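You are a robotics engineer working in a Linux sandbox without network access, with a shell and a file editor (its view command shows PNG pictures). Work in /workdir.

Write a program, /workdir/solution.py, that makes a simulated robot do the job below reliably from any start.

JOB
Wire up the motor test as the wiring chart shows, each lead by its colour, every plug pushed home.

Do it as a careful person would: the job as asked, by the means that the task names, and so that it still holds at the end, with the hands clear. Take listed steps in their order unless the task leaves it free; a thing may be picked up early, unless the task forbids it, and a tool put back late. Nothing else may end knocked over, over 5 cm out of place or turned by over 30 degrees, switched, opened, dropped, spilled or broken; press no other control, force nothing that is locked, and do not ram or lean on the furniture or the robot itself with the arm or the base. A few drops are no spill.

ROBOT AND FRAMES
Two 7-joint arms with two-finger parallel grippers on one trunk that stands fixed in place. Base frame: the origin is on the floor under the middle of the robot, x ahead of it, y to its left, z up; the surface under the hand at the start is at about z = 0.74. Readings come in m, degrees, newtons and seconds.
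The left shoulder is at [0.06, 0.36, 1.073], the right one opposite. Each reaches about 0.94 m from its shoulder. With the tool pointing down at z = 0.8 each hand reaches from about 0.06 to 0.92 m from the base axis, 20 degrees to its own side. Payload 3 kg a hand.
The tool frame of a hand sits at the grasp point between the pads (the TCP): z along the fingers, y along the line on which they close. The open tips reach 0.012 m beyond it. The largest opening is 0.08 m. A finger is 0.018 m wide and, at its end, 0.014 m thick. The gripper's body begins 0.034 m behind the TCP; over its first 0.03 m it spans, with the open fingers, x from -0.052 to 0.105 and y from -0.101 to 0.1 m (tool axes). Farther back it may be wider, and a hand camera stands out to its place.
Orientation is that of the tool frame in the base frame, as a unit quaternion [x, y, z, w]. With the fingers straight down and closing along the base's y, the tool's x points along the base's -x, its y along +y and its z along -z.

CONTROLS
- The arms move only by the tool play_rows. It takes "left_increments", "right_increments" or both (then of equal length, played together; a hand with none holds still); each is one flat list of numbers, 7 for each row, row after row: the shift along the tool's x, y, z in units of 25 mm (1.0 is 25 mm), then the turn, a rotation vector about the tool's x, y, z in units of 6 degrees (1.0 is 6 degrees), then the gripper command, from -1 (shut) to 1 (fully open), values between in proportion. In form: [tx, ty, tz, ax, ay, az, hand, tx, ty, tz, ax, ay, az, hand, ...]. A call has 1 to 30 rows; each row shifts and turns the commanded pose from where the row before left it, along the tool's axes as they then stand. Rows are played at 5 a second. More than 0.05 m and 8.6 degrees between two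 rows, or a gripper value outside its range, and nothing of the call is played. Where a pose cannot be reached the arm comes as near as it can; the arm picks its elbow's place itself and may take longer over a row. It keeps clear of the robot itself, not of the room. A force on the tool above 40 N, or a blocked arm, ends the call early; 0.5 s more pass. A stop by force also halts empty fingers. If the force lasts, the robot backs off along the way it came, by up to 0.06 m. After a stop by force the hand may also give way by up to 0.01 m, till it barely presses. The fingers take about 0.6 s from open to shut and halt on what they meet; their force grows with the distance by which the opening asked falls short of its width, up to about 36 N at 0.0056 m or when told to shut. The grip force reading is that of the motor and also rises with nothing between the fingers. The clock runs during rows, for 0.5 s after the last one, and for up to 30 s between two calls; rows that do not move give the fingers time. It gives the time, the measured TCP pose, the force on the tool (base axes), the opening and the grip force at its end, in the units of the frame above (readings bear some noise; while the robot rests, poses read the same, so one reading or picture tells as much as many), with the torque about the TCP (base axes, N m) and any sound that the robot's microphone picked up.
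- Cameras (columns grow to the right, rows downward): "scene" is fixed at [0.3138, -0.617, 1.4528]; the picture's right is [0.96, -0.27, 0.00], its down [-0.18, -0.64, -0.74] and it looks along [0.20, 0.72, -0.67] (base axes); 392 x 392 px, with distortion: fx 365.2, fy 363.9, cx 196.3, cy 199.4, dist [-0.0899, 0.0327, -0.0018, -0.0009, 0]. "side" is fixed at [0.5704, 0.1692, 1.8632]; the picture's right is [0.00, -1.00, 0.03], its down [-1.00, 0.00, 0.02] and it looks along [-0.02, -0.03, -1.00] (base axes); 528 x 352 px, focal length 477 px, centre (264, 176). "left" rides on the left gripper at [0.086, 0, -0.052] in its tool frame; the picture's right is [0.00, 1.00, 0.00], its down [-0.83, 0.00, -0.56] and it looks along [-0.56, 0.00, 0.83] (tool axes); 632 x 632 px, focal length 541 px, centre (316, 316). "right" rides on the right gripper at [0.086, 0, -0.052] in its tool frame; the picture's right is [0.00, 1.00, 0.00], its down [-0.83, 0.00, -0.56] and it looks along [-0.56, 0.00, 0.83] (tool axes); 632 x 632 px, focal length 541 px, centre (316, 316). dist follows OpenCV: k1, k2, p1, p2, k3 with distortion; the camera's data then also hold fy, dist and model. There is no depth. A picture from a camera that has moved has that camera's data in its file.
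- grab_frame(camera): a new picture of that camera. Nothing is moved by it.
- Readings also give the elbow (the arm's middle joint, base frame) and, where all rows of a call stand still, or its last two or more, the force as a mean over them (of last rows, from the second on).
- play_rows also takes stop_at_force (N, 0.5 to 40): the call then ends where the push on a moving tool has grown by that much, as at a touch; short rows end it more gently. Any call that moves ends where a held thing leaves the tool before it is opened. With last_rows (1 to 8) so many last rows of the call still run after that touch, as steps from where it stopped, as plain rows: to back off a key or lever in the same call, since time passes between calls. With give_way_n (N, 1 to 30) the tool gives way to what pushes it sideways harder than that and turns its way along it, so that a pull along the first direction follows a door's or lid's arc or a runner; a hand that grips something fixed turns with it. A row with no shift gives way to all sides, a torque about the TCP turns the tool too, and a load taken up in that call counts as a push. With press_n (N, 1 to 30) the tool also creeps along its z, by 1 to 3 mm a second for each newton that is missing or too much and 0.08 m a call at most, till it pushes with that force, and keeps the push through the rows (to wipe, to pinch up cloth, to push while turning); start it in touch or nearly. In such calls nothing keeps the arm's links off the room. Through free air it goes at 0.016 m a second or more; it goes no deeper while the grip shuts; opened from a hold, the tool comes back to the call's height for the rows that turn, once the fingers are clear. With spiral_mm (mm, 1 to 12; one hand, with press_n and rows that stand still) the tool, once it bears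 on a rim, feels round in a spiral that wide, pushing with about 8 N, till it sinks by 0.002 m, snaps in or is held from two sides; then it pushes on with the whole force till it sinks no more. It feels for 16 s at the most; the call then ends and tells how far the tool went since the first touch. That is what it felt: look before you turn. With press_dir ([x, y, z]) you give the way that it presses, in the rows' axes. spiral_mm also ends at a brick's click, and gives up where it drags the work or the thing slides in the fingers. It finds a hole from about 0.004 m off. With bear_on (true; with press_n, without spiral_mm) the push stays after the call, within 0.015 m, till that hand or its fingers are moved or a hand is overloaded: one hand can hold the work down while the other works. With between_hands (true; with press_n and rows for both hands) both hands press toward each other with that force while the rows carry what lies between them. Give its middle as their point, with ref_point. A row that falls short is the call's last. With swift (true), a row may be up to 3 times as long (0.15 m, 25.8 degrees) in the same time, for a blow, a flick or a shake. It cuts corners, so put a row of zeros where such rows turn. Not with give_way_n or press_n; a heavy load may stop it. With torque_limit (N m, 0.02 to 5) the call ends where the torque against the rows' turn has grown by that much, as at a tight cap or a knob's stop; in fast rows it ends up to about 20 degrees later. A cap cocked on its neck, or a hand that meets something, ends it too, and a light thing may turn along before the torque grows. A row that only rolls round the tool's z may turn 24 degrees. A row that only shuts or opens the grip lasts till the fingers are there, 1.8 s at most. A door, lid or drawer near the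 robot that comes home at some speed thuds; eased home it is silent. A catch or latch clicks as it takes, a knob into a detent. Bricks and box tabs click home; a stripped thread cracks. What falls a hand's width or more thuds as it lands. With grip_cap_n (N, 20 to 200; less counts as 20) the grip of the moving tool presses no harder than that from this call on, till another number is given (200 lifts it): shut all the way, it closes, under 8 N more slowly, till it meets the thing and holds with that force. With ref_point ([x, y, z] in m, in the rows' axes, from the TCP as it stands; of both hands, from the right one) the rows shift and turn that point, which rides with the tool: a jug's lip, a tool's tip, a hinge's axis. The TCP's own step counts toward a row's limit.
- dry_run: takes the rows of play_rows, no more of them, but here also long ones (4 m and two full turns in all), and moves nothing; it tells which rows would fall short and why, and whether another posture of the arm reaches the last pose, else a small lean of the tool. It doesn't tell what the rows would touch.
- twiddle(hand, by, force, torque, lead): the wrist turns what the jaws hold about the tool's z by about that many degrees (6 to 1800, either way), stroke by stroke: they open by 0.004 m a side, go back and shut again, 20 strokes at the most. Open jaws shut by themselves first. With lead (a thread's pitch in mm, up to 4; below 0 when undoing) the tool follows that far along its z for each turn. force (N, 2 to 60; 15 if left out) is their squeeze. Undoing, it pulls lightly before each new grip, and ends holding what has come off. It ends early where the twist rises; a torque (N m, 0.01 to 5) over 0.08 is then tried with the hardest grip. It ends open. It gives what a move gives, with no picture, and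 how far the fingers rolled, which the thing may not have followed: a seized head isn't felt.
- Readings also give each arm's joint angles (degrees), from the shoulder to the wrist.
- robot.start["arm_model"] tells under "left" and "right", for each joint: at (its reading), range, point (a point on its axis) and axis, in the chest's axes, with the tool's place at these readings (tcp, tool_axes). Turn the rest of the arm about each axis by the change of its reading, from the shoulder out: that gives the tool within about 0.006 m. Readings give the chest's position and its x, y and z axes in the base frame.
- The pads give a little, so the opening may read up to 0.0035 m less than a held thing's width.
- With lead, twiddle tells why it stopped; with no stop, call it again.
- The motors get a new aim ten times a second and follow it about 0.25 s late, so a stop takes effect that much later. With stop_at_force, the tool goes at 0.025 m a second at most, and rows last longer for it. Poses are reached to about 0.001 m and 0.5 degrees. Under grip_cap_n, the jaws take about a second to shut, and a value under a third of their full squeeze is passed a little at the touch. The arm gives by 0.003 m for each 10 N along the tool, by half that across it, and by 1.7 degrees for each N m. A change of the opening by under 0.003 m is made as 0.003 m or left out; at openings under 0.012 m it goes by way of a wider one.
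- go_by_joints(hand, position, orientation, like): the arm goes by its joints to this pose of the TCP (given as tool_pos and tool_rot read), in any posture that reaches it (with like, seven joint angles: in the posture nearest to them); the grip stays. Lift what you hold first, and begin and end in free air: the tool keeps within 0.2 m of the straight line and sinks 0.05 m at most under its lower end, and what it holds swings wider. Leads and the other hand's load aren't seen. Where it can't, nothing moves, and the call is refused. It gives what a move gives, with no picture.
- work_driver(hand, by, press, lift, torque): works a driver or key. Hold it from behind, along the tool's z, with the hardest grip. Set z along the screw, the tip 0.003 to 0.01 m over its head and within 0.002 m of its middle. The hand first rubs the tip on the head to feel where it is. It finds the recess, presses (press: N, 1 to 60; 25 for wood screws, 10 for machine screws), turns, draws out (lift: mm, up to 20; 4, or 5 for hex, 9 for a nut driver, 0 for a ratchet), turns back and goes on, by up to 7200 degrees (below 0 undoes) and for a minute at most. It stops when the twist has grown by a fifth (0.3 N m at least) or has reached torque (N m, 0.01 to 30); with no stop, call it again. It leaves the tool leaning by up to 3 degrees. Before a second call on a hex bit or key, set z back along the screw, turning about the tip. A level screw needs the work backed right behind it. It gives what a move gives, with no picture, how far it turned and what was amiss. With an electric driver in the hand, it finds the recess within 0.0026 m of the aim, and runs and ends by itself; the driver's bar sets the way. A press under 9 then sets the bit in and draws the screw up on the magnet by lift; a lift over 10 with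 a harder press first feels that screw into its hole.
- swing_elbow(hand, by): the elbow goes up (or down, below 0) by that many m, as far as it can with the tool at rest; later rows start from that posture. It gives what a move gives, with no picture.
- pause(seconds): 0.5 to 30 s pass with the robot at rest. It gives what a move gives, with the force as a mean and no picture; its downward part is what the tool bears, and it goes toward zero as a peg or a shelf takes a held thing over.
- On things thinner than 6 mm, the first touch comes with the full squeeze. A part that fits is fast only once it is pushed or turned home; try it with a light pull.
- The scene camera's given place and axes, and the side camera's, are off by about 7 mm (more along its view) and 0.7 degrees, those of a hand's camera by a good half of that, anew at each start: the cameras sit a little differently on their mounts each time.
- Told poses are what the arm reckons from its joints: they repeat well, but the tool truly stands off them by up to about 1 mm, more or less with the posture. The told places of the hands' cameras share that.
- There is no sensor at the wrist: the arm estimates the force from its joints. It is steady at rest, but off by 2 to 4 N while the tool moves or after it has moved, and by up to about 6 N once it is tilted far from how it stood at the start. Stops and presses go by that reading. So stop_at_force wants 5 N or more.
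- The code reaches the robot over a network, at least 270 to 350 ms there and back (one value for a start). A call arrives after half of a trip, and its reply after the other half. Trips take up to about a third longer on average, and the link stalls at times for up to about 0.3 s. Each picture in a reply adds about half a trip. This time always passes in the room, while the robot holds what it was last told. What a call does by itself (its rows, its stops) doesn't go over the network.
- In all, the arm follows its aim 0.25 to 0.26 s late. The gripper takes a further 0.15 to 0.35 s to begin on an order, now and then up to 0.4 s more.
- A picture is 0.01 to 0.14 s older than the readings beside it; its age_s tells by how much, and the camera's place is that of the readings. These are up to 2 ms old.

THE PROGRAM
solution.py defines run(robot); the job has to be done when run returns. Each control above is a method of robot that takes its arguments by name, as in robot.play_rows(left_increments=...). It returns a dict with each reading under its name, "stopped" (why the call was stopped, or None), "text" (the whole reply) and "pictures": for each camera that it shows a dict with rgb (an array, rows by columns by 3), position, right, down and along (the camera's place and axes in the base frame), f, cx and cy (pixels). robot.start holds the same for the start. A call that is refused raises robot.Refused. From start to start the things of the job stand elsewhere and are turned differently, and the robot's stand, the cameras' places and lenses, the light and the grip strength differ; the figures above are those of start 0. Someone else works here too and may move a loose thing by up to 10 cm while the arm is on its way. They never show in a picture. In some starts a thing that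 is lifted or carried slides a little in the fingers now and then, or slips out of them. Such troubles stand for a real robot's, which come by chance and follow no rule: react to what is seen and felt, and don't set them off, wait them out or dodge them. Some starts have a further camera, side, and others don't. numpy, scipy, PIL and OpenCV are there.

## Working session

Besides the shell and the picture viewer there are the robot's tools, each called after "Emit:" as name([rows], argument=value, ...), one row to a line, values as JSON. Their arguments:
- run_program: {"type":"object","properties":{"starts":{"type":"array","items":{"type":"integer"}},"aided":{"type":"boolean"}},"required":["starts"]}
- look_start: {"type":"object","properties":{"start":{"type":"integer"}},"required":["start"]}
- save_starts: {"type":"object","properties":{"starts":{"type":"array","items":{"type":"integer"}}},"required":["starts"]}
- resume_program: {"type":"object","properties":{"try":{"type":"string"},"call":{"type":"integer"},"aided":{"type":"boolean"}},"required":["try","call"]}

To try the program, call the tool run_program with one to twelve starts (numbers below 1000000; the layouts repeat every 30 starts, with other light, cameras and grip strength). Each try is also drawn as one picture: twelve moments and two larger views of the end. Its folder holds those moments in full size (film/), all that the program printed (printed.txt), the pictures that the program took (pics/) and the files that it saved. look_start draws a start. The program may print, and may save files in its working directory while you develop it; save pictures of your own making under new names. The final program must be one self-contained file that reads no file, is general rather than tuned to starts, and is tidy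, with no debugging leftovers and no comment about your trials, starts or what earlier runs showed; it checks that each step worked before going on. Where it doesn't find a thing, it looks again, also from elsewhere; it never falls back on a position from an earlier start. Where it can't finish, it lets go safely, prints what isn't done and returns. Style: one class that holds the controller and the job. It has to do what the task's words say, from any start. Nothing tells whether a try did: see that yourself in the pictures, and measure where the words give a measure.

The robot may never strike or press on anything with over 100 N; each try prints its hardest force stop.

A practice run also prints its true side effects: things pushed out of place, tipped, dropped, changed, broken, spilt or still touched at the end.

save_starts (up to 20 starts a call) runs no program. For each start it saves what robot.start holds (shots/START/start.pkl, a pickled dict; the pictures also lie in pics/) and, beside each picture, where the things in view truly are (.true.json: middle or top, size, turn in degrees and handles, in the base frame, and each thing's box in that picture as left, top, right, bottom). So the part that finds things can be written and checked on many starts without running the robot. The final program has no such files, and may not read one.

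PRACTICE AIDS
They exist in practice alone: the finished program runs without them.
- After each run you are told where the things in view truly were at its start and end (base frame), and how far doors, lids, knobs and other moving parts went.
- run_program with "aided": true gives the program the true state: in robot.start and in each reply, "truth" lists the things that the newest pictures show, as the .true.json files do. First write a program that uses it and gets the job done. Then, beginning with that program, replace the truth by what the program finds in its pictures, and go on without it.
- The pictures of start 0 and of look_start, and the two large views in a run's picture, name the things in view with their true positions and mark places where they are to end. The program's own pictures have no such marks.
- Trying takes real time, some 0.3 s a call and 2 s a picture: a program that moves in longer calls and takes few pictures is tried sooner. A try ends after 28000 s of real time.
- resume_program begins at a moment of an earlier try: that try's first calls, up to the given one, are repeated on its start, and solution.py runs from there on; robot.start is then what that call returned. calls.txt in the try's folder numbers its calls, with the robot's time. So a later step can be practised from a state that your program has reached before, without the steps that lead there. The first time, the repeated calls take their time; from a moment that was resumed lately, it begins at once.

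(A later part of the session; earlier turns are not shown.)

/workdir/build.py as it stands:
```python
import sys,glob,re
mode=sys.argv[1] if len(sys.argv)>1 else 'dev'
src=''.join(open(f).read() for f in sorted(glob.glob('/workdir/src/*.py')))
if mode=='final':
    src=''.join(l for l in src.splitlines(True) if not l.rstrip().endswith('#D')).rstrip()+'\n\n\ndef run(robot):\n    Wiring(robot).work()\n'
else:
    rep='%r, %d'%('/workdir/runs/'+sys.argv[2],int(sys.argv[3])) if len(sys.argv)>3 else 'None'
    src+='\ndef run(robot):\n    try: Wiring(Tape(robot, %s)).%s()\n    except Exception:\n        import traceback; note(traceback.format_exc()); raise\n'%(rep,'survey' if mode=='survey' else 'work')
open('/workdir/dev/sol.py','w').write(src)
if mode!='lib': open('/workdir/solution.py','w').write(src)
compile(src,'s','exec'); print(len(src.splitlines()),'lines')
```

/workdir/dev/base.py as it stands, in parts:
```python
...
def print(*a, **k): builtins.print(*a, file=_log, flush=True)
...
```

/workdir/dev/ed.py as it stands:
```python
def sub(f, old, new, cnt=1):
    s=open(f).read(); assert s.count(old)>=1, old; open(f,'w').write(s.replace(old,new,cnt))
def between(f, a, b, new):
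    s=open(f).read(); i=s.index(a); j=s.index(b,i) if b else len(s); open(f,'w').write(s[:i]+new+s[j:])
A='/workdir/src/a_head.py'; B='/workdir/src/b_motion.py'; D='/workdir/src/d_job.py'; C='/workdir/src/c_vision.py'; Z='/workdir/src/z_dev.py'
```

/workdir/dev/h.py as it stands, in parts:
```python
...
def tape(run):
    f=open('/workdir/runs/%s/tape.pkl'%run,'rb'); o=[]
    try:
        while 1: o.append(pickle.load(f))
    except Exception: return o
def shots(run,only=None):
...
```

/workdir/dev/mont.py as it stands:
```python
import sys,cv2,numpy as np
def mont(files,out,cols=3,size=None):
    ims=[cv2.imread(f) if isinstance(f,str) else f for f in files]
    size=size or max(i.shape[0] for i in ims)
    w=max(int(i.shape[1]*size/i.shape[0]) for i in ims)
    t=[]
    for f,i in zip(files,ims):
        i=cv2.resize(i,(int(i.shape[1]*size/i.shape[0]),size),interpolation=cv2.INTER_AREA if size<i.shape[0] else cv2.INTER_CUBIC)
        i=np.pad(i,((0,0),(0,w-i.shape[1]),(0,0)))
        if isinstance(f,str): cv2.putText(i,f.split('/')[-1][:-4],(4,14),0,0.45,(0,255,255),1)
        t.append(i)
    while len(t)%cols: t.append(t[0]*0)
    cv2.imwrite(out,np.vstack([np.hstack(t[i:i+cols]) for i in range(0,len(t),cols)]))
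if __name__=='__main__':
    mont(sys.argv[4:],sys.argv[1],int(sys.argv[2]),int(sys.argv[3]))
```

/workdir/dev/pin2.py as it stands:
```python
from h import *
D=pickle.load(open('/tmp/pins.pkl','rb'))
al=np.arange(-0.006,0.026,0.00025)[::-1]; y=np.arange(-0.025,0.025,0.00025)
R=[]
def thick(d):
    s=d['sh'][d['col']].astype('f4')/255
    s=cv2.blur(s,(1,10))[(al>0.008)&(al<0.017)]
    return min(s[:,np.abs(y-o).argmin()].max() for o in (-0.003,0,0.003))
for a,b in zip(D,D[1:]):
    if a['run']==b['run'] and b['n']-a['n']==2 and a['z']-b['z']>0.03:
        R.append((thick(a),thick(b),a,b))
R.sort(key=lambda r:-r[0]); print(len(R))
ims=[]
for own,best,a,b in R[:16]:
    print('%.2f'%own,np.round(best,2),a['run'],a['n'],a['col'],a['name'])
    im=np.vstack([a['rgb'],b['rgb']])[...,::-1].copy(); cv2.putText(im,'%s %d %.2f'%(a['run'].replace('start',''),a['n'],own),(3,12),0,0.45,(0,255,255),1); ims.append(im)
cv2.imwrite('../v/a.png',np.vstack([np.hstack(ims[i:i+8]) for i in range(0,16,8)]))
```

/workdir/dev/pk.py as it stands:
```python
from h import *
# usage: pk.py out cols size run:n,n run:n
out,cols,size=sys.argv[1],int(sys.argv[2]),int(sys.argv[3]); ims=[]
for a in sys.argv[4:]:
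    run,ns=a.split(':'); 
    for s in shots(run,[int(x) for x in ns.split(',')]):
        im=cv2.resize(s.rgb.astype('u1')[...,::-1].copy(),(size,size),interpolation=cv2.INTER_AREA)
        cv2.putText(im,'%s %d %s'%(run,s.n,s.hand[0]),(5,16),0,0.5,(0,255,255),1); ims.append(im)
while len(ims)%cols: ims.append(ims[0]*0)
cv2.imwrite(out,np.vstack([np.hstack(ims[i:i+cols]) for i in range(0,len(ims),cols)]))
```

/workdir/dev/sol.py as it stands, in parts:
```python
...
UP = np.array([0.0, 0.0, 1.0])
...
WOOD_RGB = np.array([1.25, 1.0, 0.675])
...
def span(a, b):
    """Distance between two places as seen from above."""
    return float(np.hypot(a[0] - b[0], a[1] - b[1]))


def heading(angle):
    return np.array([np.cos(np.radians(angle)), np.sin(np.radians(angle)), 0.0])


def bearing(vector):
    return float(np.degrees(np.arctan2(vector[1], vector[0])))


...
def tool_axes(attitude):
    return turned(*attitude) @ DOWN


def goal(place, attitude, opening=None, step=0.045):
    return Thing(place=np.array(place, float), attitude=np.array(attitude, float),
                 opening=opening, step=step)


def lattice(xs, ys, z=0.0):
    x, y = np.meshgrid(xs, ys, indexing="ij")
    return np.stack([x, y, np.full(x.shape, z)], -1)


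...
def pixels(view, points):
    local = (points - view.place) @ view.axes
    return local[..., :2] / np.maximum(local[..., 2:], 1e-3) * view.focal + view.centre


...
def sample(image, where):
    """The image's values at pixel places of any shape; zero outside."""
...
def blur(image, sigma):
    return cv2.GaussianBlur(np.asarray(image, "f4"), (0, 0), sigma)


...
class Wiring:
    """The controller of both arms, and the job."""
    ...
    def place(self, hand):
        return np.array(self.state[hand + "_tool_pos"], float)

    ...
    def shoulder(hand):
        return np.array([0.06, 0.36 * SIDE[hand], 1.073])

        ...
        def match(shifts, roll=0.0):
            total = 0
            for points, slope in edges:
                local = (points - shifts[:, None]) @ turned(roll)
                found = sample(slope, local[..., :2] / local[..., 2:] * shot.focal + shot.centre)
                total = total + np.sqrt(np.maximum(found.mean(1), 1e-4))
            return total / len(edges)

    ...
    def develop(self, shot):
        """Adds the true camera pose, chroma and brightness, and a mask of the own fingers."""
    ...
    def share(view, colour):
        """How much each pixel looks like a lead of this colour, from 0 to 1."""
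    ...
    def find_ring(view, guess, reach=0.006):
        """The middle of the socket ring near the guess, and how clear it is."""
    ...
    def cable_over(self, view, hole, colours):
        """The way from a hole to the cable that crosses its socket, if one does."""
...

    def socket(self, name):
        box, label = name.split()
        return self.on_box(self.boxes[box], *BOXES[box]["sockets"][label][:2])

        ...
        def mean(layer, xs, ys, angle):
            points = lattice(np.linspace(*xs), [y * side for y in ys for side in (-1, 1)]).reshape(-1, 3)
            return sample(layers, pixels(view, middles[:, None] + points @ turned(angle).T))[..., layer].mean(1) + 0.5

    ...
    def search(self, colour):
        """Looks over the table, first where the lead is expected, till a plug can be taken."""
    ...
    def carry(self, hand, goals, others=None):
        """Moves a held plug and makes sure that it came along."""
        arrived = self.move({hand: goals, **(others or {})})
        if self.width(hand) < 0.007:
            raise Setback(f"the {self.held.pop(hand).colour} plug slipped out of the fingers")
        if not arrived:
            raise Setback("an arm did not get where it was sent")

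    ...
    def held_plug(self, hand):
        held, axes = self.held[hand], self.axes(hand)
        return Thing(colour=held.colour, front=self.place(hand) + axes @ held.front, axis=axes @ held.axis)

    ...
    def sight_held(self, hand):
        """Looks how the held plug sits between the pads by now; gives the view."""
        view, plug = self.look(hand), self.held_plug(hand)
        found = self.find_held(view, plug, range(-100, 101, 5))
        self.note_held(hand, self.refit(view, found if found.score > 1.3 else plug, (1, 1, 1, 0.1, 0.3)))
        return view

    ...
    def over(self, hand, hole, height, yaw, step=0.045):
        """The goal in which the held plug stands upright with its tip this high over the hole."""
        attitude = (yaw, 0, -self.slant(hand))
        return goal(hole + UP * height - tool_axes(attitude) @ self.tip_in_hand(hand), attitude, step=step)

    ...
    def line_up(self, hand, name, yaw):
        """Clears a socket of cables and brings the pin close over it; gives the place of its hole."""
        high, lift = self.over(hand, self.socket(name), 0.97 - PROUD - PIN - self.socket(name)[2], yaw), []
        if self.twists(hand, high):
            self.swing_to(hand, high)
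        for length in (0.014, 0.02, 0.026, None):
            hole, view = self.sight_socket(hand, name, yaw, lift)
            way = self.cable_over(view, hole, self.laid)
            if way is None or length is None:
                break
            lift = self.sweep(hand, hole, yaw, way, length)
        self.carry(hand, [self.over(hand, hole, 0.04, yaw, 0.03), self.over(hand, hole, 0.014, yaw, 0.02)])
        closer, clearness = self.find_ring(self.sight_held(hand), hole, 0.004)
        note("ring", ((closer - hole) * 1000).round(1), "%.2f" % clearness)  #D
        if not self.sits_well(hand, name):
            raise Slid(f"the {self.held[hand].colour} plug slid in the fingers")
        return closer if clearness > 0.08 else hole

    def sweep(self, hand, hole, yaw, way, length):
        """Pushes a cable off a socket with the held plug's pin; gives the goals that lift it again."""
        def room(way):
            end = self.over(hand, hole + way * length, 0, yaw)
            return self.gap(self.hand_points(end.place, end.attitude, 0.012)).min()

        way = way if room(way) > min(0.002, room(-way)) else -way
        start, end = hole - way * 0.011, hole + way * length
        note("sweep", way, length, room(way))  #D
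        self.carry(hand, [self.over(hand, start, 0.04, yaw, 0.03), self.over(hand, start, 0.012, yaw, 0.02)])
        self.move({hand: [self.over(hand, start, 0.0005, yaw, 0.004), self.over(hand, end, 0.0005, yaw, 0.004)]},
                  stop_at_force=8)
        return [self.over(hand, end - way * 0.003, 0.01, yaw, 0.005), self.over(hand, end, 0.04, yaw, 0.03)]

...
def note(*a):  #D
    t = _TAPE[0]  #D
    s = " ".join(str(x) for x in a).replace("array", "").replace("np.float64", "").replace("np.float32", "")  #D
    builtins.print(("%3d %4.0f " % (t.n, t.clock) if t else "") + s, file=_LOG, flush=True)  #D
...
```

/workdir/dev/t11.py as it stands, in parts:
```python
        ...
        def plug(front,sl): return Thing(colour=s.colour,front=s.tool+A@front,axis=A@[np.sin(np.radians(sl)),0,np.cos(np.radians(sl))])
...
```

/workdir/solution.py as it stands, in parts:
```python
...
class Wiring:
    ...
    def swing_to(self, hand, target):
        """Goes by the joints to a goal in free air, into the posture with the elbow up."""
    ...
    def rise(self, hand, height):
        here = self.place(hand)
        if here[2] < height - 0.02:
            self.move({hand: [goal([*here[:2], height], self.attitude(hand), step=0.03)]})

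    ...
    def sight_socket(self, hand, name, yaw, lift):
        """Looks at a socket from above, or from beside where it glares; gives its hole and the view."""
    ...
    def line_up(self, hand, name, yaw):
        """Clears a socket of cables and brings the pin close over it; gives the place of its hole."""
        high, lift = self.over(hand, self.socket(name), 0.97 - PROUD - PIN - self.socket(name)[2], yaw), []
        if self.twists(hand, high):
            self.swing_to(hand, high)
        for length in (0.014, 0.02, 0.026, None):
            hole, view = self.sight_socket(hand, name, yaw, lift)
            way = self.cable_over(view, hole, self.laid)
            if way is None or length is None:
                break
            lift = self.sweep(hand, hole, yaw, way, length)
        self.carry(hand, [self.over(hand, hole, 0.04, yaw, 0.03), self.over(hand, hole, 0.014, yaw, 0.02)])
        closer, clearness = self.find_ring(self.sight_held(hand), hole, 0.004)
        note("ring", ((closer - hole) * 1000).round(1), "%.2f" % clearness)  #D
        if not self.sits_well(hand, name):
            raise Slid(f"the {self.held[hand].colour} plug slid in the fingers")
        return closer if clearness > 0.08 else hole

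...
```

View /workdir/v/a.png

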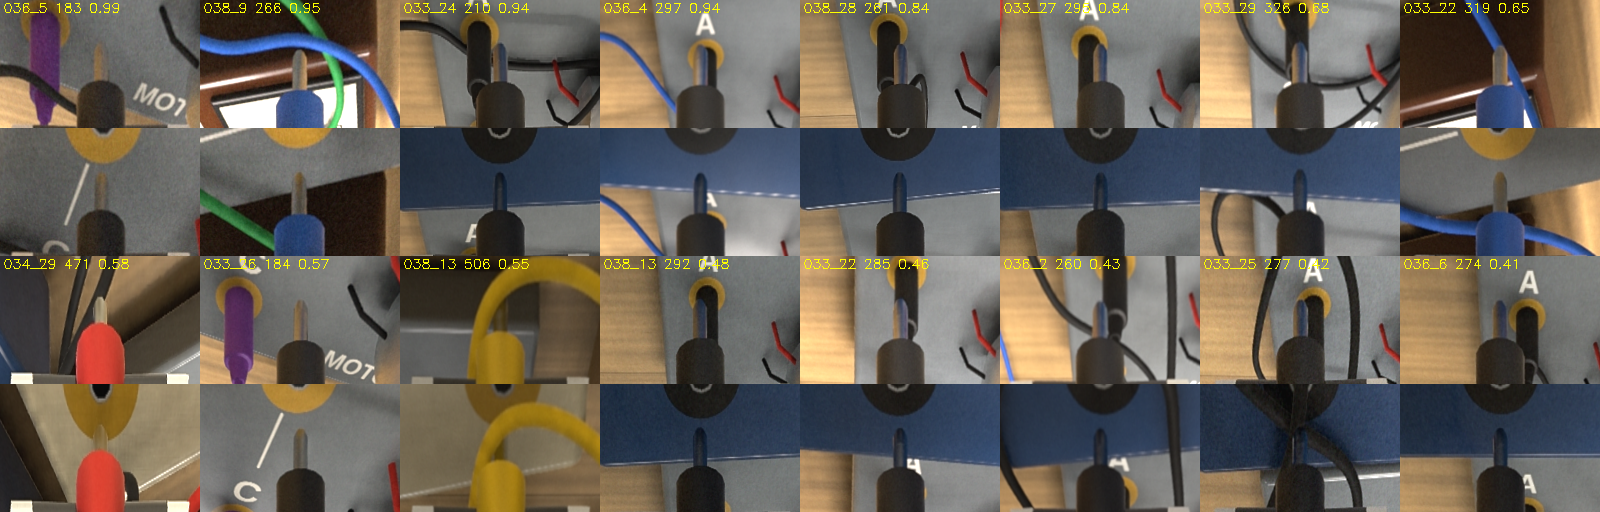

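```bash
cd /workdir/dev; python3 - <<'E'
s=open('pin2.py').read()
s=s.replace("R.sort(key=lambda r:-r[0])","R=[(r[1],r[0],r[2],r[3]) for r in R]; R.sort(key=lambda r:-r[0])")
s=s.replace("""    s=cv2.blur(s,(1,10))[(al>0.008)&(al<0.017)]
    return min(s[:,np.abs(y-o).argmin()].max() for o in (-0.003,0,0.003))""","""    s=cv2.blur(s,(1,10))[(al>0.0065)&(al<0.017)]
    return min(np.ptp(s[:,np.abs(y-o).argmin()]) for o in (-0.003,0,0.003))""")
open('pin2.py','w').write(s)
E
python3 pin2.py
```

```text
327
0.97 0.0 033_start25 141 purple stand C
0.97 0.97 034_start29 471 red switch IN
0.91 0.42 034_start29 428 red supply POS
0.89 0.0 036_start1 122 green voltmeter POS
0.86 0.0 034_start29 84 green voltmeter POS
0.76 0.0 038_start12 228 black stand A
0.72 0.1 038_start3 323 black supply NEG
0.68 0.0 038_start8 396 red supply POS
0.68 0.0 038_start5 224 black supply NEG
0.64 0.0 033_start24 177 black stand A
0.60 0.55 034_start29 541 yellow switch OUT
0.54 0.0 038_start9 228 black supply NEG
0.52 0.0 038_start7 232 black stand A
0.50 0.0 033_start27 574 yellow switch OUT
0.48 0.02 038_start1 438 black supply NEG
0.47 0.0 038_start3 288 black stand A
```

View /workdir/v/a.png

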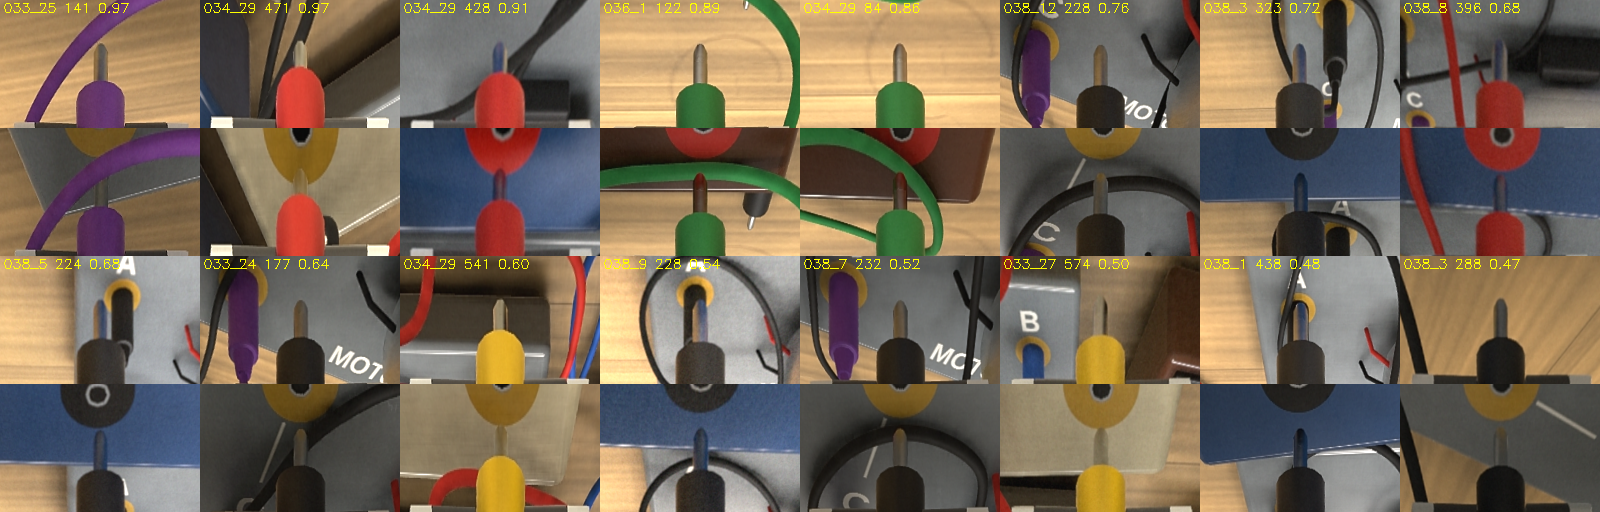

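```bash
cd /workdir/dev; python3 - <<'E'
s=open('pin2.py').read()
s=s.replace("(al>0.0065)&(al<0.017)","(al>0.009)&(al<0.0145)").replace("np.ptp(s[:,np.abs(y-o).argmin()])","s[:,np.abs(y-o).argmin()].max()")
open('pin2.py','w').write(s)
E
python3 pin2.py
```

```text
327
0.99 0.0 038_start3 288 black stand A
0.96 0.0 038_start5 190 black stand A
0.91 0.0 038_start9 191 black stand A
0.58 0.01 033_start22 251 black stand A
0.58 0.0 038_start13 506 yellow switch OUT
0.56 0.0 038_start13 258 black stand A
0.55 0.0 033_start24 177 black stand A
0.55 0.0 033_start25 141 purple stand C
0.51 0.0 038_start28 228 black stand A
0.47 0.0 038_start9 228 black supply NEG
0.47 0.18 038_start6 228 black stand A
0.44 0.0 038_start8 255 black stand A
0.42 0.65 036_start5 183 black stand A
0.42 0.0 038_start0 225 black stand A
0.38 0.01 036_start4 255 black stand A
0.37 0.07 034_start27 231 black stand A
```

```bash
cd /workdir/dev; python3 - <<'E'
from ed import *
sub(C,'''    def socket(self, name):
''','''    def crosses_pin(self, view, plug):
        """Whether a held plug's own cable runs across its pin. A black one is not told from shadows."""
        strips = lattice(np.arange(0.008, 0.0175, 0.0005), (-0.003, 0, 0.003))[..., :2] @ [plug.axis, view.tool_axes[:, 1]]
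        seen = cv2.blur(sample(self.share(view, plug.colour), pixels(view, plug.front + strips)), (1, 5))
        note("   crossing %.2f" % seen[2:-2].max(0).min())  #D
        return plug.colour != "black" and seen[2:-2].max(0).min() > 0.8

    def socket(self, name):
''')
between(D,'''            way = self.cable_over(view, hole, self.laid)
''','''        note("ring", ((closer''','''            way = self.cable_over(view, hole, self.laid)
            if length and way is not None:
                lift = self.sweep(hand, hole, yaw, way, length)
                continue
            self.carry(hand, [self.over(hand, hole, 0.04, yaw, 0.03), self.over(hand, hole, 0.014, yaw, 0.02)])
            view = self.sight_held(hand)
            if not (length and self.crosses_pin(view, self.held_plug(hand))):
                break
            lift = self.unhooking(hand)
        closer, clearness = self.find_ring(view, hole, 0.004)
''')
sub(D,'''    def sweep(self, hand, hole''','''    def unhooking(self, hand):
        """Goals that draw the cable straight, so that a loop of it slips off the held pin."""
        here, attitude, anchor = self.place(hand), self.attitude(hand), self.anchor(self.held[hand].colour)
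        top = here - 0.07 * heading(bearing(here - self.shoulder(hand)))
        top[2] = anchor[2] + np.sqrt(max(0.32 ** 2 - span(top, anchor) ** 2, 0.2 ** 2))
        note("UNHOOK", top)  #D
        return [goal(place, attitude, step=0.03) for place in (here + UP * 0.08, top, here + UP * 0.08)]

    def sweep(self, hand, hole''')
E
cd ..; python3 build.py lib; cd dev; cat > pin3.py <<'E'
from h import *
import re,glob
res=[]
def nt(*a): res.append(a)
sol.note=nt
for path in sorted(glob.glob('/workdir/runs/03[3-8]_start*')):
    run=os.path.basename(path)
    L=open(path+'/log.txt').read().split('\n')
    cams={}
    for l in L:
        m=re.search(r'calibrate (\w+) \[(.*?)\] ([\d.]+) \[(.*?)\] \[(.*?)\]',l)
        if m:
            x=np.array(m[2].split(),float); table=np.array(m[5].split(),float); gain=WOOD_RGB/table; gain/=gain.mean()
            cams[m[1]]=Thing(shift=x[:3]/1000,roll=x[3],gain=gain.astype('f4'),level=float(table@gain+18),quality=float(m[3]))
    if len(cams)<2: continue
    items=[];col=None;held=None
    for l in L:
        m=re.search(r'===== (\w+)',l)
        if m: col=m[1]
        m=re.match(r'\s*(\d+)\s+\d+ held .*front \[(.*?)\] slant ([-\d.]+)',l)
        if m: held=(int(m[1]),np.array(m[2].split(),float)/1000,float(m[3]))
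        m=re.match(r'\s*(\d+)\s+\d+ peck',l)
        if m and held: items.append((col,)+held); held=None
    S={s.n:s for s in shots(run,[i[1] for i in items])}
    w=Wiring.__new__(Wiring); w.cameras=cams
    for col,n,front,slant in items:
        if n not in S: continue
        v=w.develop(S[n]); axis=np.array([np.sin(np.radians(slant)),0,np.cos(np.radians(slant))])
        r=w.crosses_pin(v,Thing(colour=col,front=v.tool+v.tool_axes@front,axis=v.tool_axes@axis))
        if col!='black' and float(res[-1][0].split()[1])>0.5: print(run,n,col,r,res[-1])
print(len(res))
E
python3 pin3.py
```

```text
1822 lines
033_start25 143 purple True ('   crossing 0.97',)
034_start29 86 green False ('   crossing 0.70',)
034_start29 430 red True ('   crossing 0.85',)
036_start1 124 green True ('   crossing 0.89',)
038_start13 508 yellow True ('   crossing 0.99',)
038_start8 398 red False ('   crossing 0.54',)
326
```

```bash
cd /workdir; head -4 runs/038_start13/calls.txt; cd dev; python3 - <<'E'
from h import *
t=tape('038_start13')
for n in (1,2,3,503,504,505,506): print(n,t[n][0],t[n][2].get('clock'))
E
cd ..; for r in runs/028* runs/029* runs/023*; do tail -3 $r/solution.py | head -1; done; grep -h "Tape(robot" runs/02[389]*/solution.py runs/01*/solution.py | sort | uniq -c
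```

```text
1 2.3 s play_rows
2 2.7 s grab_frame
3 3.2 s grab_frame
4 5.5 s play_rows
1 play_rows 2.3
2 grab_frame None
3 grab_frame None
503 play_rows 1060.8
504 go_by_joints 1067.0
505 play_rows 1068.5
506 grab_frame None
        self.play({hand: [self.row(hand)] * 4}, press_n=4, press_dir=way); tell("relax")
            self.play({hand: [self.row(hand)] * 4}, press_n=4, press_dir=way); tell("relax")
    try: Wiring(Tape(robot, '/workdir/runs/022_start8', 150)).work()
      2     X(Tape(robot)).go()
      1     try: Wiring(Tape(robot, '/workdir/runs/022_start8', 150)).work()
     10     try: Wiring(Tape(robot, None)).survey()
     15     try: Wiring(Tape(robot, None)).work()
```

```bash
cd /workdir; python3 build.py dev 038_start13 504
```

```text
1822 lines
```

Emit:
resume_program(try="038_start13", call=504, aided=true)

```text
start 13: the program ran to its end; ended at 1148 s after 29 calls; force stops 0; side effects: none; picture: runs/039_start13/film.png
truly, at the start (base frame, m): red lead middle [0.592, 0.308, 0.742]; red plug middle [0.457, 0.322, 0.746], turned -82.0 degrees; red plug middle [0.463, 0.281, 0.746], turned -82.0 degrees; yellow lead middle [0.768, -0.493, 0.742]; yellow plug middle [0.675, -0.396, 0.746], turned -128.0 degrees; yellow plug middle [0.651, -0.427, 0.746], turned -128.0 degrees; blue lead middle [0.652, 0.389, 0.742]; blue plug middle [0.518, 0.374, 0.746], turned -75.0 degrees; blue plug middle [0.529, 0.336, 0.746], turned -75.0 degrees; black lead middle [0.601, -0.2, 0.77]; black plug middle [0.496, -0.212, 0.746], turned -86.0 degrees; black plug middle [0.499, -0.252, 0.746], turned -86.0 degrees; green lead middle [0.609, 0.185, 0.742]; green plug middle [0.502, 0.193, 0.746], turned -125.0 degrees; green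 plug middle [0.479, 0.16, 0.746], turned -125.0 degrees; purple lead middle [0.673, -0.293, 0.742]
truly, at the end (base frame, m): red lead middle [0.705, 0.087, 0.835]; red plug middle [0.729, 0.082, 0.821], turned 95.0 degrees; red plug middle [0.748, -0.006, 0.801], turned -86.0 degrees; yellow lead middle [0.673, -0.126, 0.812]; yellow plug middle [0.733, -0.18, 0.801], turned 86.0 degrees; yellow plug middle [0.756, -0.053, 0.801], turned -172.0 degrees; blue lead middle [0.645, -0.16, 0.813]; blue plug middle [0.737, -0.124, 0.801], turned -90.0 degrees; blue plug middle [0.629, -0.046, 0.783], turned 171.0 degrees; black lead middle [0.617, 0.145, 0.829]; black plug middle [0.725, 0.152, 0.821], turned 169.0 degrees; black plug middle [0.633, 0.144, 0.783], turned 91.0 degrees; green lead middle [0.498, -0.133, 0.789]; green plug middle [0.566, -0.193, 0.801], turned -60.0 degrees; green plug middle [0.569, -0.044, 0.783], turned 110.0 degrees; purple lead middle [0.539, 0.01, 0.791]
All plugs are home as the chart shows.
```

```bash
cd /workdir; awk '$1>=503' runs/039_start13/log.txt | cut -c1-170 | head -40; cd dev; python3 pk.py ../v/a.png 4 400 039_start13:506,508,510,512
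```

```text
503 1061    move right [ 0.5515 -0.1576  1.0191] [-45.   0.   0.] err [0.2 1.  0.6] F [-4.6 -0.4  1.2] w 0.0111 q [ 18   1   5 126   0  54  67]
503 1061    move left [0.42 0.48 1.1 ] [-90.   0.   0.] err [ 2.1  1.  -1.2] F [ 0.2 -0.2  1.2] w 0.0263 q [ -10  -31   -8  144   -4   66 -105]
503 1061 insert switch OUT right yaw 180.0
504 1067    swing right [ 0.7556 -0.0504  0.9678] [180.   0.   1.] [  22   46    3   65   -3   69 -154] None
505 1098    move right [ 0.7556 -0.0504  0.8888] [180.   0.   1.] err [0.4 0.2 0.2] F [-3.1  2.4  0.2] w 0.0111 q [  21   50    4   69   -4   60 -154]
506 1098 held score 2.90 sides 0.75 face 1.00 front [-2.5  0.3 22.6] slant -0.9 TRUE [[-0.1, -0.2, 12.0, -262.0, 1]]
506 1098 ring [-0.8 -1.7  0. ] 0.29
507 1101    move right [ 0.7562 -0.0523  0.8396] [180.   0.   1.] err [0.3 0.2 0.2] F [-3.1  1.9 -2. ] w 0.0111 q [  21   54    4   69   -5   55 -154]
508 1101 held score 3.50 sides 0.79 face 0.93 front [-2.5  0.6 22.1] slant -0.8 TRUE [[-0.8, -0.1, 11.8, -262.0, 2]]
508 1101    crossing 0.00
508 1101 ring [-0.1 -0.3  0. ] 0.26
509 1104    move right [ 0.7562 -0.0524  0.8281] [180.   0.   1.] err [ 0.5 -0.1 -0. ] F [-3.7  0.6 -0.2] w 0.0111 q [  21   56    4   68   -4   55 -154]
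510 1105 peck (0, 0) start [ 0.4 -0.1  3. ] end [ 0.4 -0.6 -2.7] depth 2.7 F [-4.3  0.   2.2]
511 1106 peck (0, 0) start [ 0.4 -0.1  3. ] end [ 0.4 -0.6 -6.7] depth 6.7 F [-2.   0.   1.7]
512 1109 press 26 True [ 0.7557 -0.0534  0.7779] F [-0.8  1.1 26.1] w 0.0111
513 1110 rise 0.00  None
513 1110 home switch OUT True [ 0.1  0.5 13.5] tip_error 1.7
514 1112    fingers right 0.024 0.0241 0.1
515 1115    move right [ 0.7564 -0.053   0.99  ] [180.  -0.   1.] err [-2.6  0.  -4.2] F [-4.6  2.3 -1.1] w 0.0241 q [  20   44    7   65   -5   70 -154]
516 1118    swing left [0.42 0.48 1.1 ] [0. 0. 0.] [-19 -31   1 145   0  66 -19] None
517 1122    swing right [ 0.42 -0.48  1.1 ] [0. 0. 0.] [-18 -31   0 145   0  66 -18] None
518 1125    move left [0.5746 0.47   1.1541] [ 0.  0. 22.] err [ 0.3 -0.6  0.5] F [ 2.9 -0.2 -0.9] w 0.0444 q [-16   8   6  93  -4 100 -10]
518 1125    move right [ 0.5746 -0.36    1.1541] [ 0.  0. 22.] err [-0.5 -0.7 -0.2] F [-3.   2.9  1. ] w 0.044 q [-11   6  12  96  -1 100   1]
521 1128    move left [0.6346 0.24   1.1541] [ 0.  0. 22.] err [-0.4  1.3 -1. ] F [ 1.8 -2.6 -2. ] w 0.0444 q [ -1  22  15  75   0 105  14]
521 1128    move right [ 0.6346 -0.1     1.1541] [ 0.  0. 22.] err [-0.2  0.2  1.7] F [-2.1  2.7  0.3] w 0.044 q [  9  32  20  59   0 110  28]
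524 1132    move left [0.3542 0.2    1.1171] [0. 0. 3.] err [ 1.5  0.6 -1.3] F [-0.2 -1.   1.3] w 0.0444 q [  6 -41  18 147  13  75  16]
524 1132    move right [ 0.3542 -0.14    1.1171] [0. 0. 3.] err [-0.2 -1.2 -0.5] F [-2.8  2.1  0.4] w 0.044 q [  9 -36  23 143  15  74  23]
527 1136    move left [0.42 0.48 1.1 ] [0. 0. 0.] err [-0.5 -0.5  0.4] F [ 1.8 -2.6 -0.2] w 0.0444 q [-10 -32  -7 145  -4  67 -15]
528 1139    swing right [ 0.42 -0.48  1.1 ] [0. 0. 0.] [-19 -31   0 145   0  66 -18] None
529 1142    move left [0.3646 0.4    1.1541] [ 0.  0. 22.] err [ 0.3 -0.2  0.3] F [ 1.8 -0.8 -2.5] w 0.0444 q [ -7 -31   1 134  -2  98  -6]
529 1142    move right [ 0.3646 -0.12    1.1541] [ 0.  0. 22.] err [-1.7 -2.1  1.2] F [-2.8 -0.3  0.2] w 0.044 q [ -3 -23  30 124  19  96  22]
531 1142 seated {'stand D': 0.96, 'voltmeter POS': 0.95, 'voltmeter NEG': 0.99, 'stand C': 0.98, 'stand A': 0.98, 'supply NEG': 0.92, 'stand B': 0.94, 'ammeter NEG': 0.97
532 1146    move left [0.42 0.48 1.1 ] [0. 0. 0.] err [-0.8 -0.3 -0.4] F [ 0.2 -0.1  0.8] w 0.0444 q [-10 -31  -7 145  -4  67 -15]
533 1148    swing right [ 0.42 -0.48  1.1 ] [0. 0. 0.] [-18 -31   0 145   0  67 -19] None
```

View /workdir/v/a.png

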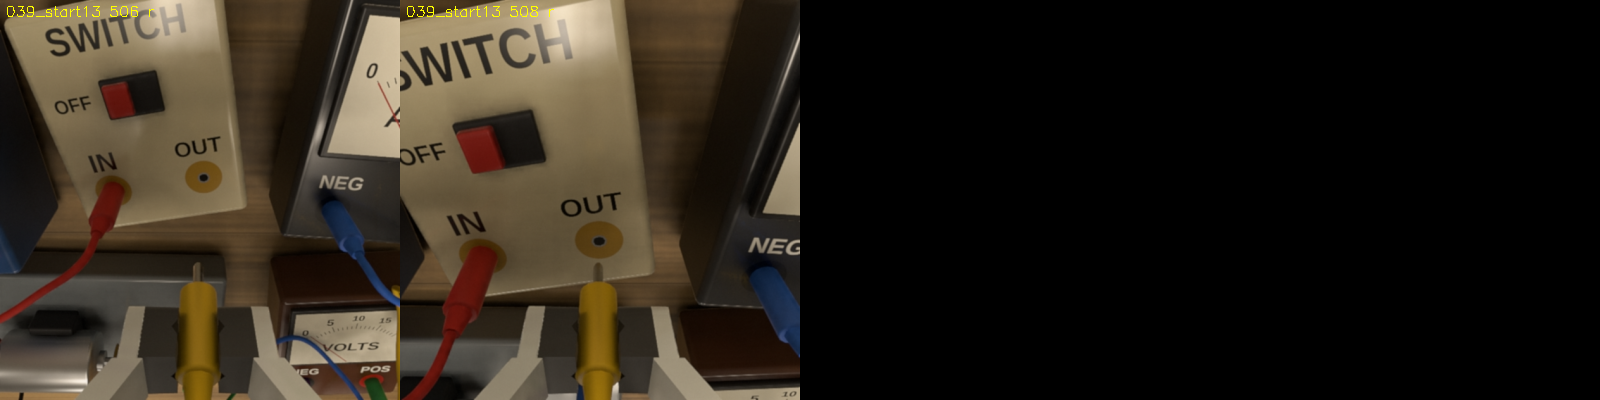

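```bash
cd /workdir; python3 - <<'E'
s=open('solution.py').read()
old="""        for length in (0.014, 0.02, 0.026, None):
            hole, view = self.sight_socket(hand, name, yaw, lift)
"""
new="""        if name == "switch OUT":
            for z in (0.95, 0.935, 0.92, 0.905):
                self.swing_to(hand, goal([0.62, -0.16, 1.0], (-45, 0, 0)))
                self.swing_to(hand, goal([*high.place[:2], z], high.attitude))
                hole, view = self.sight_socket(hand, name, yaw, [])
                self.carry(hand, [self.over(hand, hole, 0.04, yaw, 0.03), self.over(hand, hole, 0.014, yaw, 0.02)])
                if self.crosses_pin(self.sight_held(hand), self.held_plug(hand)):
                    break
                self.rise(hand, 0.97)
            lift = self.unhooking(hand)
"""+old
assert old in s
open('solution.py','w').write(s.replace(old,new))
E
```

```text
(no output)
```

Emit:
resume_program(try="038_start13", call=504, aided=true)

```text
start 13: the program ran to its end; ended at 1227 s after 59 calls; force stops 0; side effects: none; picture: runs/040_start13/film.png
truly, at the start (base frame, m): red lead middle [0.592, 0.308, 0.742]; red plug middle [0.457, 0.322, 0.746], turned -82.0 degrees; red plug middle [0.463, 0.281, 0.746], turned -82.0 degrees; yellow lead middle [0.768, -0.493, 0.742]; yellow plug middle [0.675, -0.396, 0.746], turned -128.0 degrees; yellow plug middle [0.651, -0.427, 0.746], turned -128.0 degrees; blue lead middle [0.652, 0.389, 0.742]; blue plug middle [0.518, 0.374, 0.746], turned -75.0 degrees; blue plug middle [0.529, 0.336, 0.746], turned -75.0 degrees; black lead middle [0.601, -0.2, 0.77]; black plug middle [0.496, -0.212, 0.746], turned -86.0 degrees; black plug middle [0.499, -0.252, 0.746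], turned -86.0 degrees; green lead middle [0.609, 0.185, 0.742]; green plug middle [0.502, 0.193, 0.746], turned -125.0 degrees; green plug middle [0.479, 0.16, 0.746], turned -125.0 degrees; purple lead middle [0.673, -0.293, 0.742]
truly, at the end (base frame, m): red lead middle [0.705, 0.087, 0.835]; red plug middle [0.729, 0.082, 0.821], turned 95.0 degrees; yellow lead middle [0.682, -0.117, 0.809]; yellow plug middle [0.733, -0.179, 0.801], turned 85.0 degrees; yellow plug middle [0.757, -0.053, 0.801], turned -171.0 degrees; blue lead middle [0.648, -0.16, 0.811]; blue plug middle [0.737, -0.124, 0.801], turned -90.0 degrees; blue plug middle [0.629, -0.046, 0.783], turned 171.0 degrees; black lead middle [0.617, 0.145, 0.829]; black plug middle [0.725, 0.152, 0.821], turned 169.0 degrees; black plug middle [0.633, 0.144, 0.783], turned 91.0 degrees; green lead middle [0.498, -0.133, 0.789]; green plug middle [0.566, -0.193, 0.801], turned -60.0 degrees; green plug middle [0.569, -0.044, 0.783], turned 110.0 degrees; purple lead middle [0.539, 0.01, 0.791]; purple plug middle [0.573, 0.146, 0.783], turned -58.0 degrees
All plugs are home as the chart shows.
```

```bash
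cd /workdir; python3 build.py dev; awk '$1>=504' runs/040_start13/log.txt | cut -c1-150 | head -70
```

```text
1822 lines
504 1067    swing right [ 0.7556 -0.0504  0.9678] [180.   0.   1.] [  22   46    3   65   -3   69 -154] None
505 1103    swing right [ 0.62 -0.16  1.  ] [-45.   0.   0.] [ 22  12  -2 114   1  54  64] None
506 1109    swing right [ 0.7556 -0.0504  0.95  ] [180.   0.   1.] [  22   47    3   66   -3   66 -155] None
507 1111    move right [ 0.7556 -0.0504  0.8888] [180.   0.   1.] err [-0.1  0.5  0.2] F [-2.7  0.9 -0.2] w 0.0111 q [  22   50    4   69   -4   60 -1
508 1111 held score 3.04 sides 0.83 face 1.00 front [-2.6  1.1 22.3] slant -0.3 TRUE [[-0.7, 1.1, 11.0, -262.0, 1]]
508 1111 ring [-1.2 -1.8  0. ] 0.30
509 1113    move right [ 0.7562 -0.0516  0.8393] [180.   0.   0.] err [-0.3 -0.6 -0.7] F [-3.6  1.9 -0.9] w 0.0111 q [  21   55    4   69   -4   56 -1
510 1113 held score 3.31 sides 0.71 face 0.93 front [-2.4  0.4 21.6] slant -0.6 TRUE [[0.0, -0.2, 10.6, -262.0, 1]]
510 1113    crossing 0.00
511 1116    move right [ 0.7559 -0.0522  0.97  ] [180.  -0.   0.] err [0.4 0.6 0. ] F [-3.5  0.7 -1.2] w 0.0111 q [  22   46    3   64   -3   70 -155]
512 1122    swing right [ 0.62 -0.16  1.  ] [-45.   0.   0.] [ 23  12  -4 114   1  54  64] None
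513 1128    swing right [ 0.7556 -0.0504  0.935 ] [180.   0.   1.] [  22   48    3   67   -3   65 -155] None
514 1130    move right [ 0.7559 -0.0524  0.8896] [180.   0.   1.] err [-0.   0.3 -0.7] F [-3.5  1.3 -2.9] w 0.0111 q [  22   50    3   69   -3   60 -1
515 1130 held score 3.15 sides 0.75 face 1.00 front [-2.8  0.3 21.7] slant 0.3 TRUE [[-1.1, -0.1, 10.9, -262.0, 1]]
515 1130 ring [0. 0. 0.] 0.29
516 1132    move right [ 0.7566 -0.0524  0.8386] [180.   0.  -0.] err [-0.3 -0.1  0.4] F [-1.9  1.9  0. ] w 0.0111 q [  21   55    4   68   -3   57 -1
517 1132 held score 3.33 sides 0.79 face 1.00 front [-2.4  0.5 21.8] slant 0.4 TRUE [[-0.3, 0.5, 11.0, -262.0, 0]]
517 1132    crossing 0.00
518 1135    move right [ 0.7563 -0.0525  0.97  ] [180.  -0.  -0.] err [-0.2 -0.3 -0.2] F [-4.3  1.3 -1.3] w 0.0111 q [  21   46    5   64   -4   70 -1
519 1142    swing right [ 0.62 -0.16  1.  ] [-45.   0.   0.] [ 26  12  -6 114   1  54  64] None
520 1148    swing right [ 0.7556 -0.0504  0.92  ] [180.   0.   1.] [  22   48    3   68   -3   63 -154] None
521 1149    move right [ 0.7562 -0.0522  0.8898] [180.   0.  -0.] err [0.6 0.3 0.5] F [-2.6  2.1 -4. ] w 0.0111 q [  22   51    3   67   -3   62 -155]
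522 1149 held score 2.80 sides 0.88 face 1.00 front [-4.3  0.9 23.3] slant -0.3 TRUE [[-0.7, 0.1, 11.3, -262.0, 0]]
522 1149 ring [ 0.1 -0.1  0. ] 0.29
523 1151    move right [ 0.758  -0.052   0.8403] [180.   0.   0.] err [-0.6 -0.1  0.3] F [-3.5  2.2 -1.4] w 0.0111 q [  22   55    4   68   -4   57 -1
524 1151 held score 3.31 sides 0.79 face 1.00 front [-3.2  0.7 23.1] slant 0.6 TRUE [[-0.4, 0.9, 11.6, -262.0, 1]]
524 1151    crossing 0.00
525 1154    move right [ 0.7574 -0.0521  0.97  ] [180.   0.   0.] err [-0.5 -0.6 -0.1] F [-4.   0.5 -0.8] w 0.0111 q [  22   46    3   65   -2   69 -1
526 1160    swing right [ 0.62 -0.16  1.  ] [-45.   0.   0.] [ 24  12  -5 114   1  54  64] None
527 1167    swing right [ 0.7556 -0.0504  0.905 ] [180.   0.   1.] [  22   49    2   68   -2   62 -155] None
528 1168    move right [ 0.7572 -0.0521  0.8911] [180.   0.  -1.] err [0.  0.1 0.1] F [-1.5  0.  -1.7] w 0.0111 q [  22   51    2   67   -2   62 -155]
529 1168 held score 2.78 sides 0.92 face 1.00 front [-4.4  0.7 23.6] slant 0.5 TRUE [[-1.1, -0.0, 11.2, -262.0, 0]]
529 1168 ring [ 0.3 -0.1  0. ] 0.29
530 1170    move right [ 0.7587 -0.0522  0.8406] [180.   0.  -0.] err [-0.4  0.1  0.4] F [-4.3  2.2  0.9] w 0.0111 q [  22   56    3   66   -2   58 -1
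531 1170 held score 3.27 sides 0.67 face 1.00 front [-4.4  0.2 24.7] slant -0.4 TRUE [[-0.2, -0.1, 12.0, -262.0, 0]]
531 1170    crossing 0.00
532 1173    move right [ 0.7583 -0.0521  0.97  ] [180.  -0.  -1.] err [-0.2 -0.3 -1.4] F [-0.3  1.3 -1.5] w 0.0111 q [  21   47    4   63   -3   71 -1
532 1173 UNHOOK [ 0.694  -0.0806  1.0932]
533 1177    move right [ 0.7583 -0.0528  0.8927] [180.   0.   0.] err [0.1 0.6 0.9] F [-3.3  1.8 -0.5] w 0.0111 q [  21   51    4   67   -4   62 -155]
534 1177 held score 2.89 sides 0.92 face 1.00 front [-4.6  0.9 24.8] slant 0.7 TRUE [[-0.4, 0.8, 11.6, -262.0, 1]]
534 1177 ring [0.  0.2 0. ] 0.28
535 1180    move right [ 0.7589 -0.0519  0.8417] [180.   0.  -1.] err [ 0.4 -0.5  0.2] F [-4.4  1.5 -1. ] w 0.0111 q [  22   56    2   66   -2   59 -1
536 1180 held score 3.19 sides 0.88 face 1.00 front [-3.7  0.7 23.3] slant 1.1 TRUE [[-0.2, 0.6, 10.9, -262.0, 0]]
536 1180    crossing 0.00
536 1180 ring [ 0.  -0.4  0. ] 0.25
537 1182    move right [ 0.7581 -0.0525  0.8292] [180.   0.  -1.] err [-0.1  0.6 -0.1] F [-1.8  0.9 -0.5] w 0.0111 q [  22   57    3   65   -2   59 -1
538 1183    move right [ 0.7581 -0.0525  0.8292] [180.   0.  -1.] err [ 0.1 -0.4 -0.2] F [-2.6  1.4 -0.9] w 0.0111 q [  22   57    3   65   -2   59 -1
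539 1185 peck (0, 0) start [ 0.  -0.3  2.8] end [-0.3 -0.4 -3.3] depth 3.3 F [-6.4  1.2  1.7]
540 1186 peck (0, 0) start [ 0.  -0.3  2.8] end [ 0.1 -0.2 -4.6] depth 4.6 F [-5.8  0.   4.4]
541 1188 peck (0, 0) start [ 0.  -0.3  2.8] end [ 0.  -0.3 -8.2] depth 8.2 F [-5.  -0.5  6. ]
542 1190 press 26 True [ 0.7557 -0.0531  0.7766] F [-6.8 -1.5 28.4] w 0.0115
543 1192 rise 0.10  None
543 1192 home switch OUT True [ 0.2  0.  14.1] tip_error 2.1
544 1194    fingers right 0.024 0.0244 0.1
545 1196    move right [ 0.7581 -0.0526  0.99  ] [180.  -0.  -1.] err [-0.8  0.2 -3.9] F [-3.6  2.  -0.2] w 0.0244 q [  21   47    5   60   -4   74 -1
546 1199    swing left [0.42 0.48 1.1 ] [0. 0. 0.] [-19 -31   0 145   0  66 -19] None
547 1203    swing right [ 0.42 -0.48  1.1 ] [0. 0. 0.] [-19 -31   0 145   0  66 -19] None
548 1205    move left [0.5746 0.47   1.1541] [ 0.  0. 22.] err [-0.4 -0.6 -0.7] F [ 2.6 -1.4 -1.7] w 0.0444 q [-16   8   6  93  -4 100 -10]
548 1205    move right [ 0.5746 -0.36    1.1541] [ 0.  0. 22.] err [ 0.7  0.9 -0.7] F [-3.7  0.4  0.3] w 0.0444 q [-11   7  12  95  -1 100   1]
551 1208    move left [0.6346 0.24   1.1541] [ 0.  0. 22.] err [ 0.3 -0.2 -0.1] F [ 1.4 -2.4 -1.4] w 0.0444 q [ -1  22  15  75   0 106  14]
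551 1208    move right [ 0.6346 -0.1     1.1541] [ 0.  0. 22.] err [-1.5 -1.3  1.7] F [-1.2  2.4  0.2] w 0.0444 q [  8  32  20  60   0 109  27]
554 1212    move left [0.3542 0.2    1.1171] [0. 0. 3.] err [ 1.6 -0.4 -0.5] F [ 2.4 -0.3 -0.8] w 0.0444 q [  6 -41  18 147  13  76  16]
554 1212    move right [ 0.3542 -0.14    1.1171] [0. 0. 3.] err [ 1.5  0.6 -0.7] F [-2.7  0.2  0.6] w 0.0444 q [  9 -35  23 142  15  74  23]
557 1216    move left [0.42 0.48 1.1 ] [0. 0. 0.] err [-0.9  1.8  0.2] F [-0.2 -1.7  0.5] w 0.0444 q [-10 -32  -8 145  -4  66 -15]
558 1218    swing right [ 0.42 -0.48  1.1 ] [0. 0. 0.] [-18 -31   0 145   0  66 -18] None
559 1221    move left [0.3646 0.4    1.1541] [ 0.  0. 22.] err [-0.7  0.3  0. ] F [ 1.6 -1.1  0. ] w 0.0444 q [ -7 -31   1 134  -2  99  -6]
559 1221    move right [ 0.3646 -0.12    1.1541] [ 0.  0. 22.] err [-1.   0.  -0.2] F [-2.6  1.3 -0.5] w 0.0444 q [ -3 -22  30 124  19  96  22]
561 1221 seated {'stand D': 0.96, 'voltmeter POS': 0.93, 'voltmeter NEG': 0.99, 'stand C': 0.98, 'stand A': 0.98, 'supply NEG': 0.92, 'stand B': 0.94,
562 1225    move left [0.42 0.48 1.1 ] [0. 0. 0.] err [0.1 0.3 0.2] F [ 1.5 -0.7 -0.1] w 0.0444 q [-10 -32  -7 145  -4  66 -15]
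563 1227    swing right [ 0.42 -0.48  1.1 ] [0. 0. 0.] [-18 -31   0 145   0  66 -18] None
```

```bash
cd /workdir; python3 build.py final; cp solution.py /tmp/final.py; python3 build.py dev; awk 'length>120{print FNR": "length": "$0}' /tmp/final.py; python3 -m pyflakes /tmp/final.py 2>&1 | head; python3 - <<'E'
import ast,re,collections
s=open('/tmp/final.py').read(); t=ast.parse(s)
words=collections.Counter(re.findall(r'[A-Za-z_]\w*',s))
for n in ast.walk(t):
    if isinstance(n,ast.FunctionDef):
        if words[n.name]<2: print('unused def',n.name)
        st={x.id for x in ast.walk(n) if isinstance(x,ast.Name) and isinstance(x.ctx,ast.Store)}|{a.arg for a in n.args.args}
        ld={x.id for x in ast.walk(n) if isinstance(x,ast.Name) and isinstance(x.ctx,ast.Load)}
        for u in st-ld-{'_'}: print('unused local',n.name,u)
    if isinstance(n,ast.Attribute) and isinstance(n.ctx,ast.Store) and words[n.attr]<2: print('unused attr',n.attr)
    if isinstance(n,ast.keyword) and n.arg and words[n.arg]<2: print('kw once',n.arg,end='; ')
for n in t.body:
    if isinstance(n,ast.Assign):
        for x in ast.walk(n.targets[0]):
            if isinstance(x,ast.Name) and words[x.id]<2: print('unused const',x.id)
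E
```

```text
1738 lines
1822 lines
492: 123:         strips = lattice(np.arange(0.008, 0.0175, 0.0005), (-0.003, 0, 0.003))[..., :2] @ [plug.axis, view.tool_axes[:, 1]]
557: 122:             signs.append(max(self.stands_at(view, place, colour) / 0.9 if colour else self.find_ring(view, place)[1] / 0.2
652: 123:         likely = (blur(image, 2) > 0.5) & (blur(image, 10) < 0.6) & (sample(self.off_solids(view, ground, 0), where) > 0.5)
704: 125:         lengths = np.linspace(0.002, 0.022, 9)[:, None] * [1, 0, 0] + np.array([0, -0.005, 0.005])[:, None, None] * [0, 1, 0]
1132: 126:         lacks = (np.maximum(0.08 - self.gap(places * [1, 1, 0]), 0) + np.maximum(0.09 - self.nearest(places, self.clutter), 0)
1197: 123:                 alike = (span(miss.landing, way.landing) < 0.012) * (1 + (np.abs(miss.attitude - way.attitude).max() < 10))
1238: 125:             hover = goal((aim.place if aim.kind == "lift" else aim.landing) + UP * 0.1, (aim.attitude[0], 0, 0), aim.opening)
1351: 121:             if not (self.send(hand, goal(grip + UP * 0.045, attitude, 0.07)) and self.creep(hand, goal(grip, attitude))):
python3.13: No module named pyflakes
unused def __init__
unused def force
unused local calibrate self
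kw once indexing; kw once method; kw once quality; kw once orientation; kw once initial_simplex; kw once xatol; kw once fatol; kw once x_scale; kw once max_nfev; kw once xtol; kw once ftol; 
```

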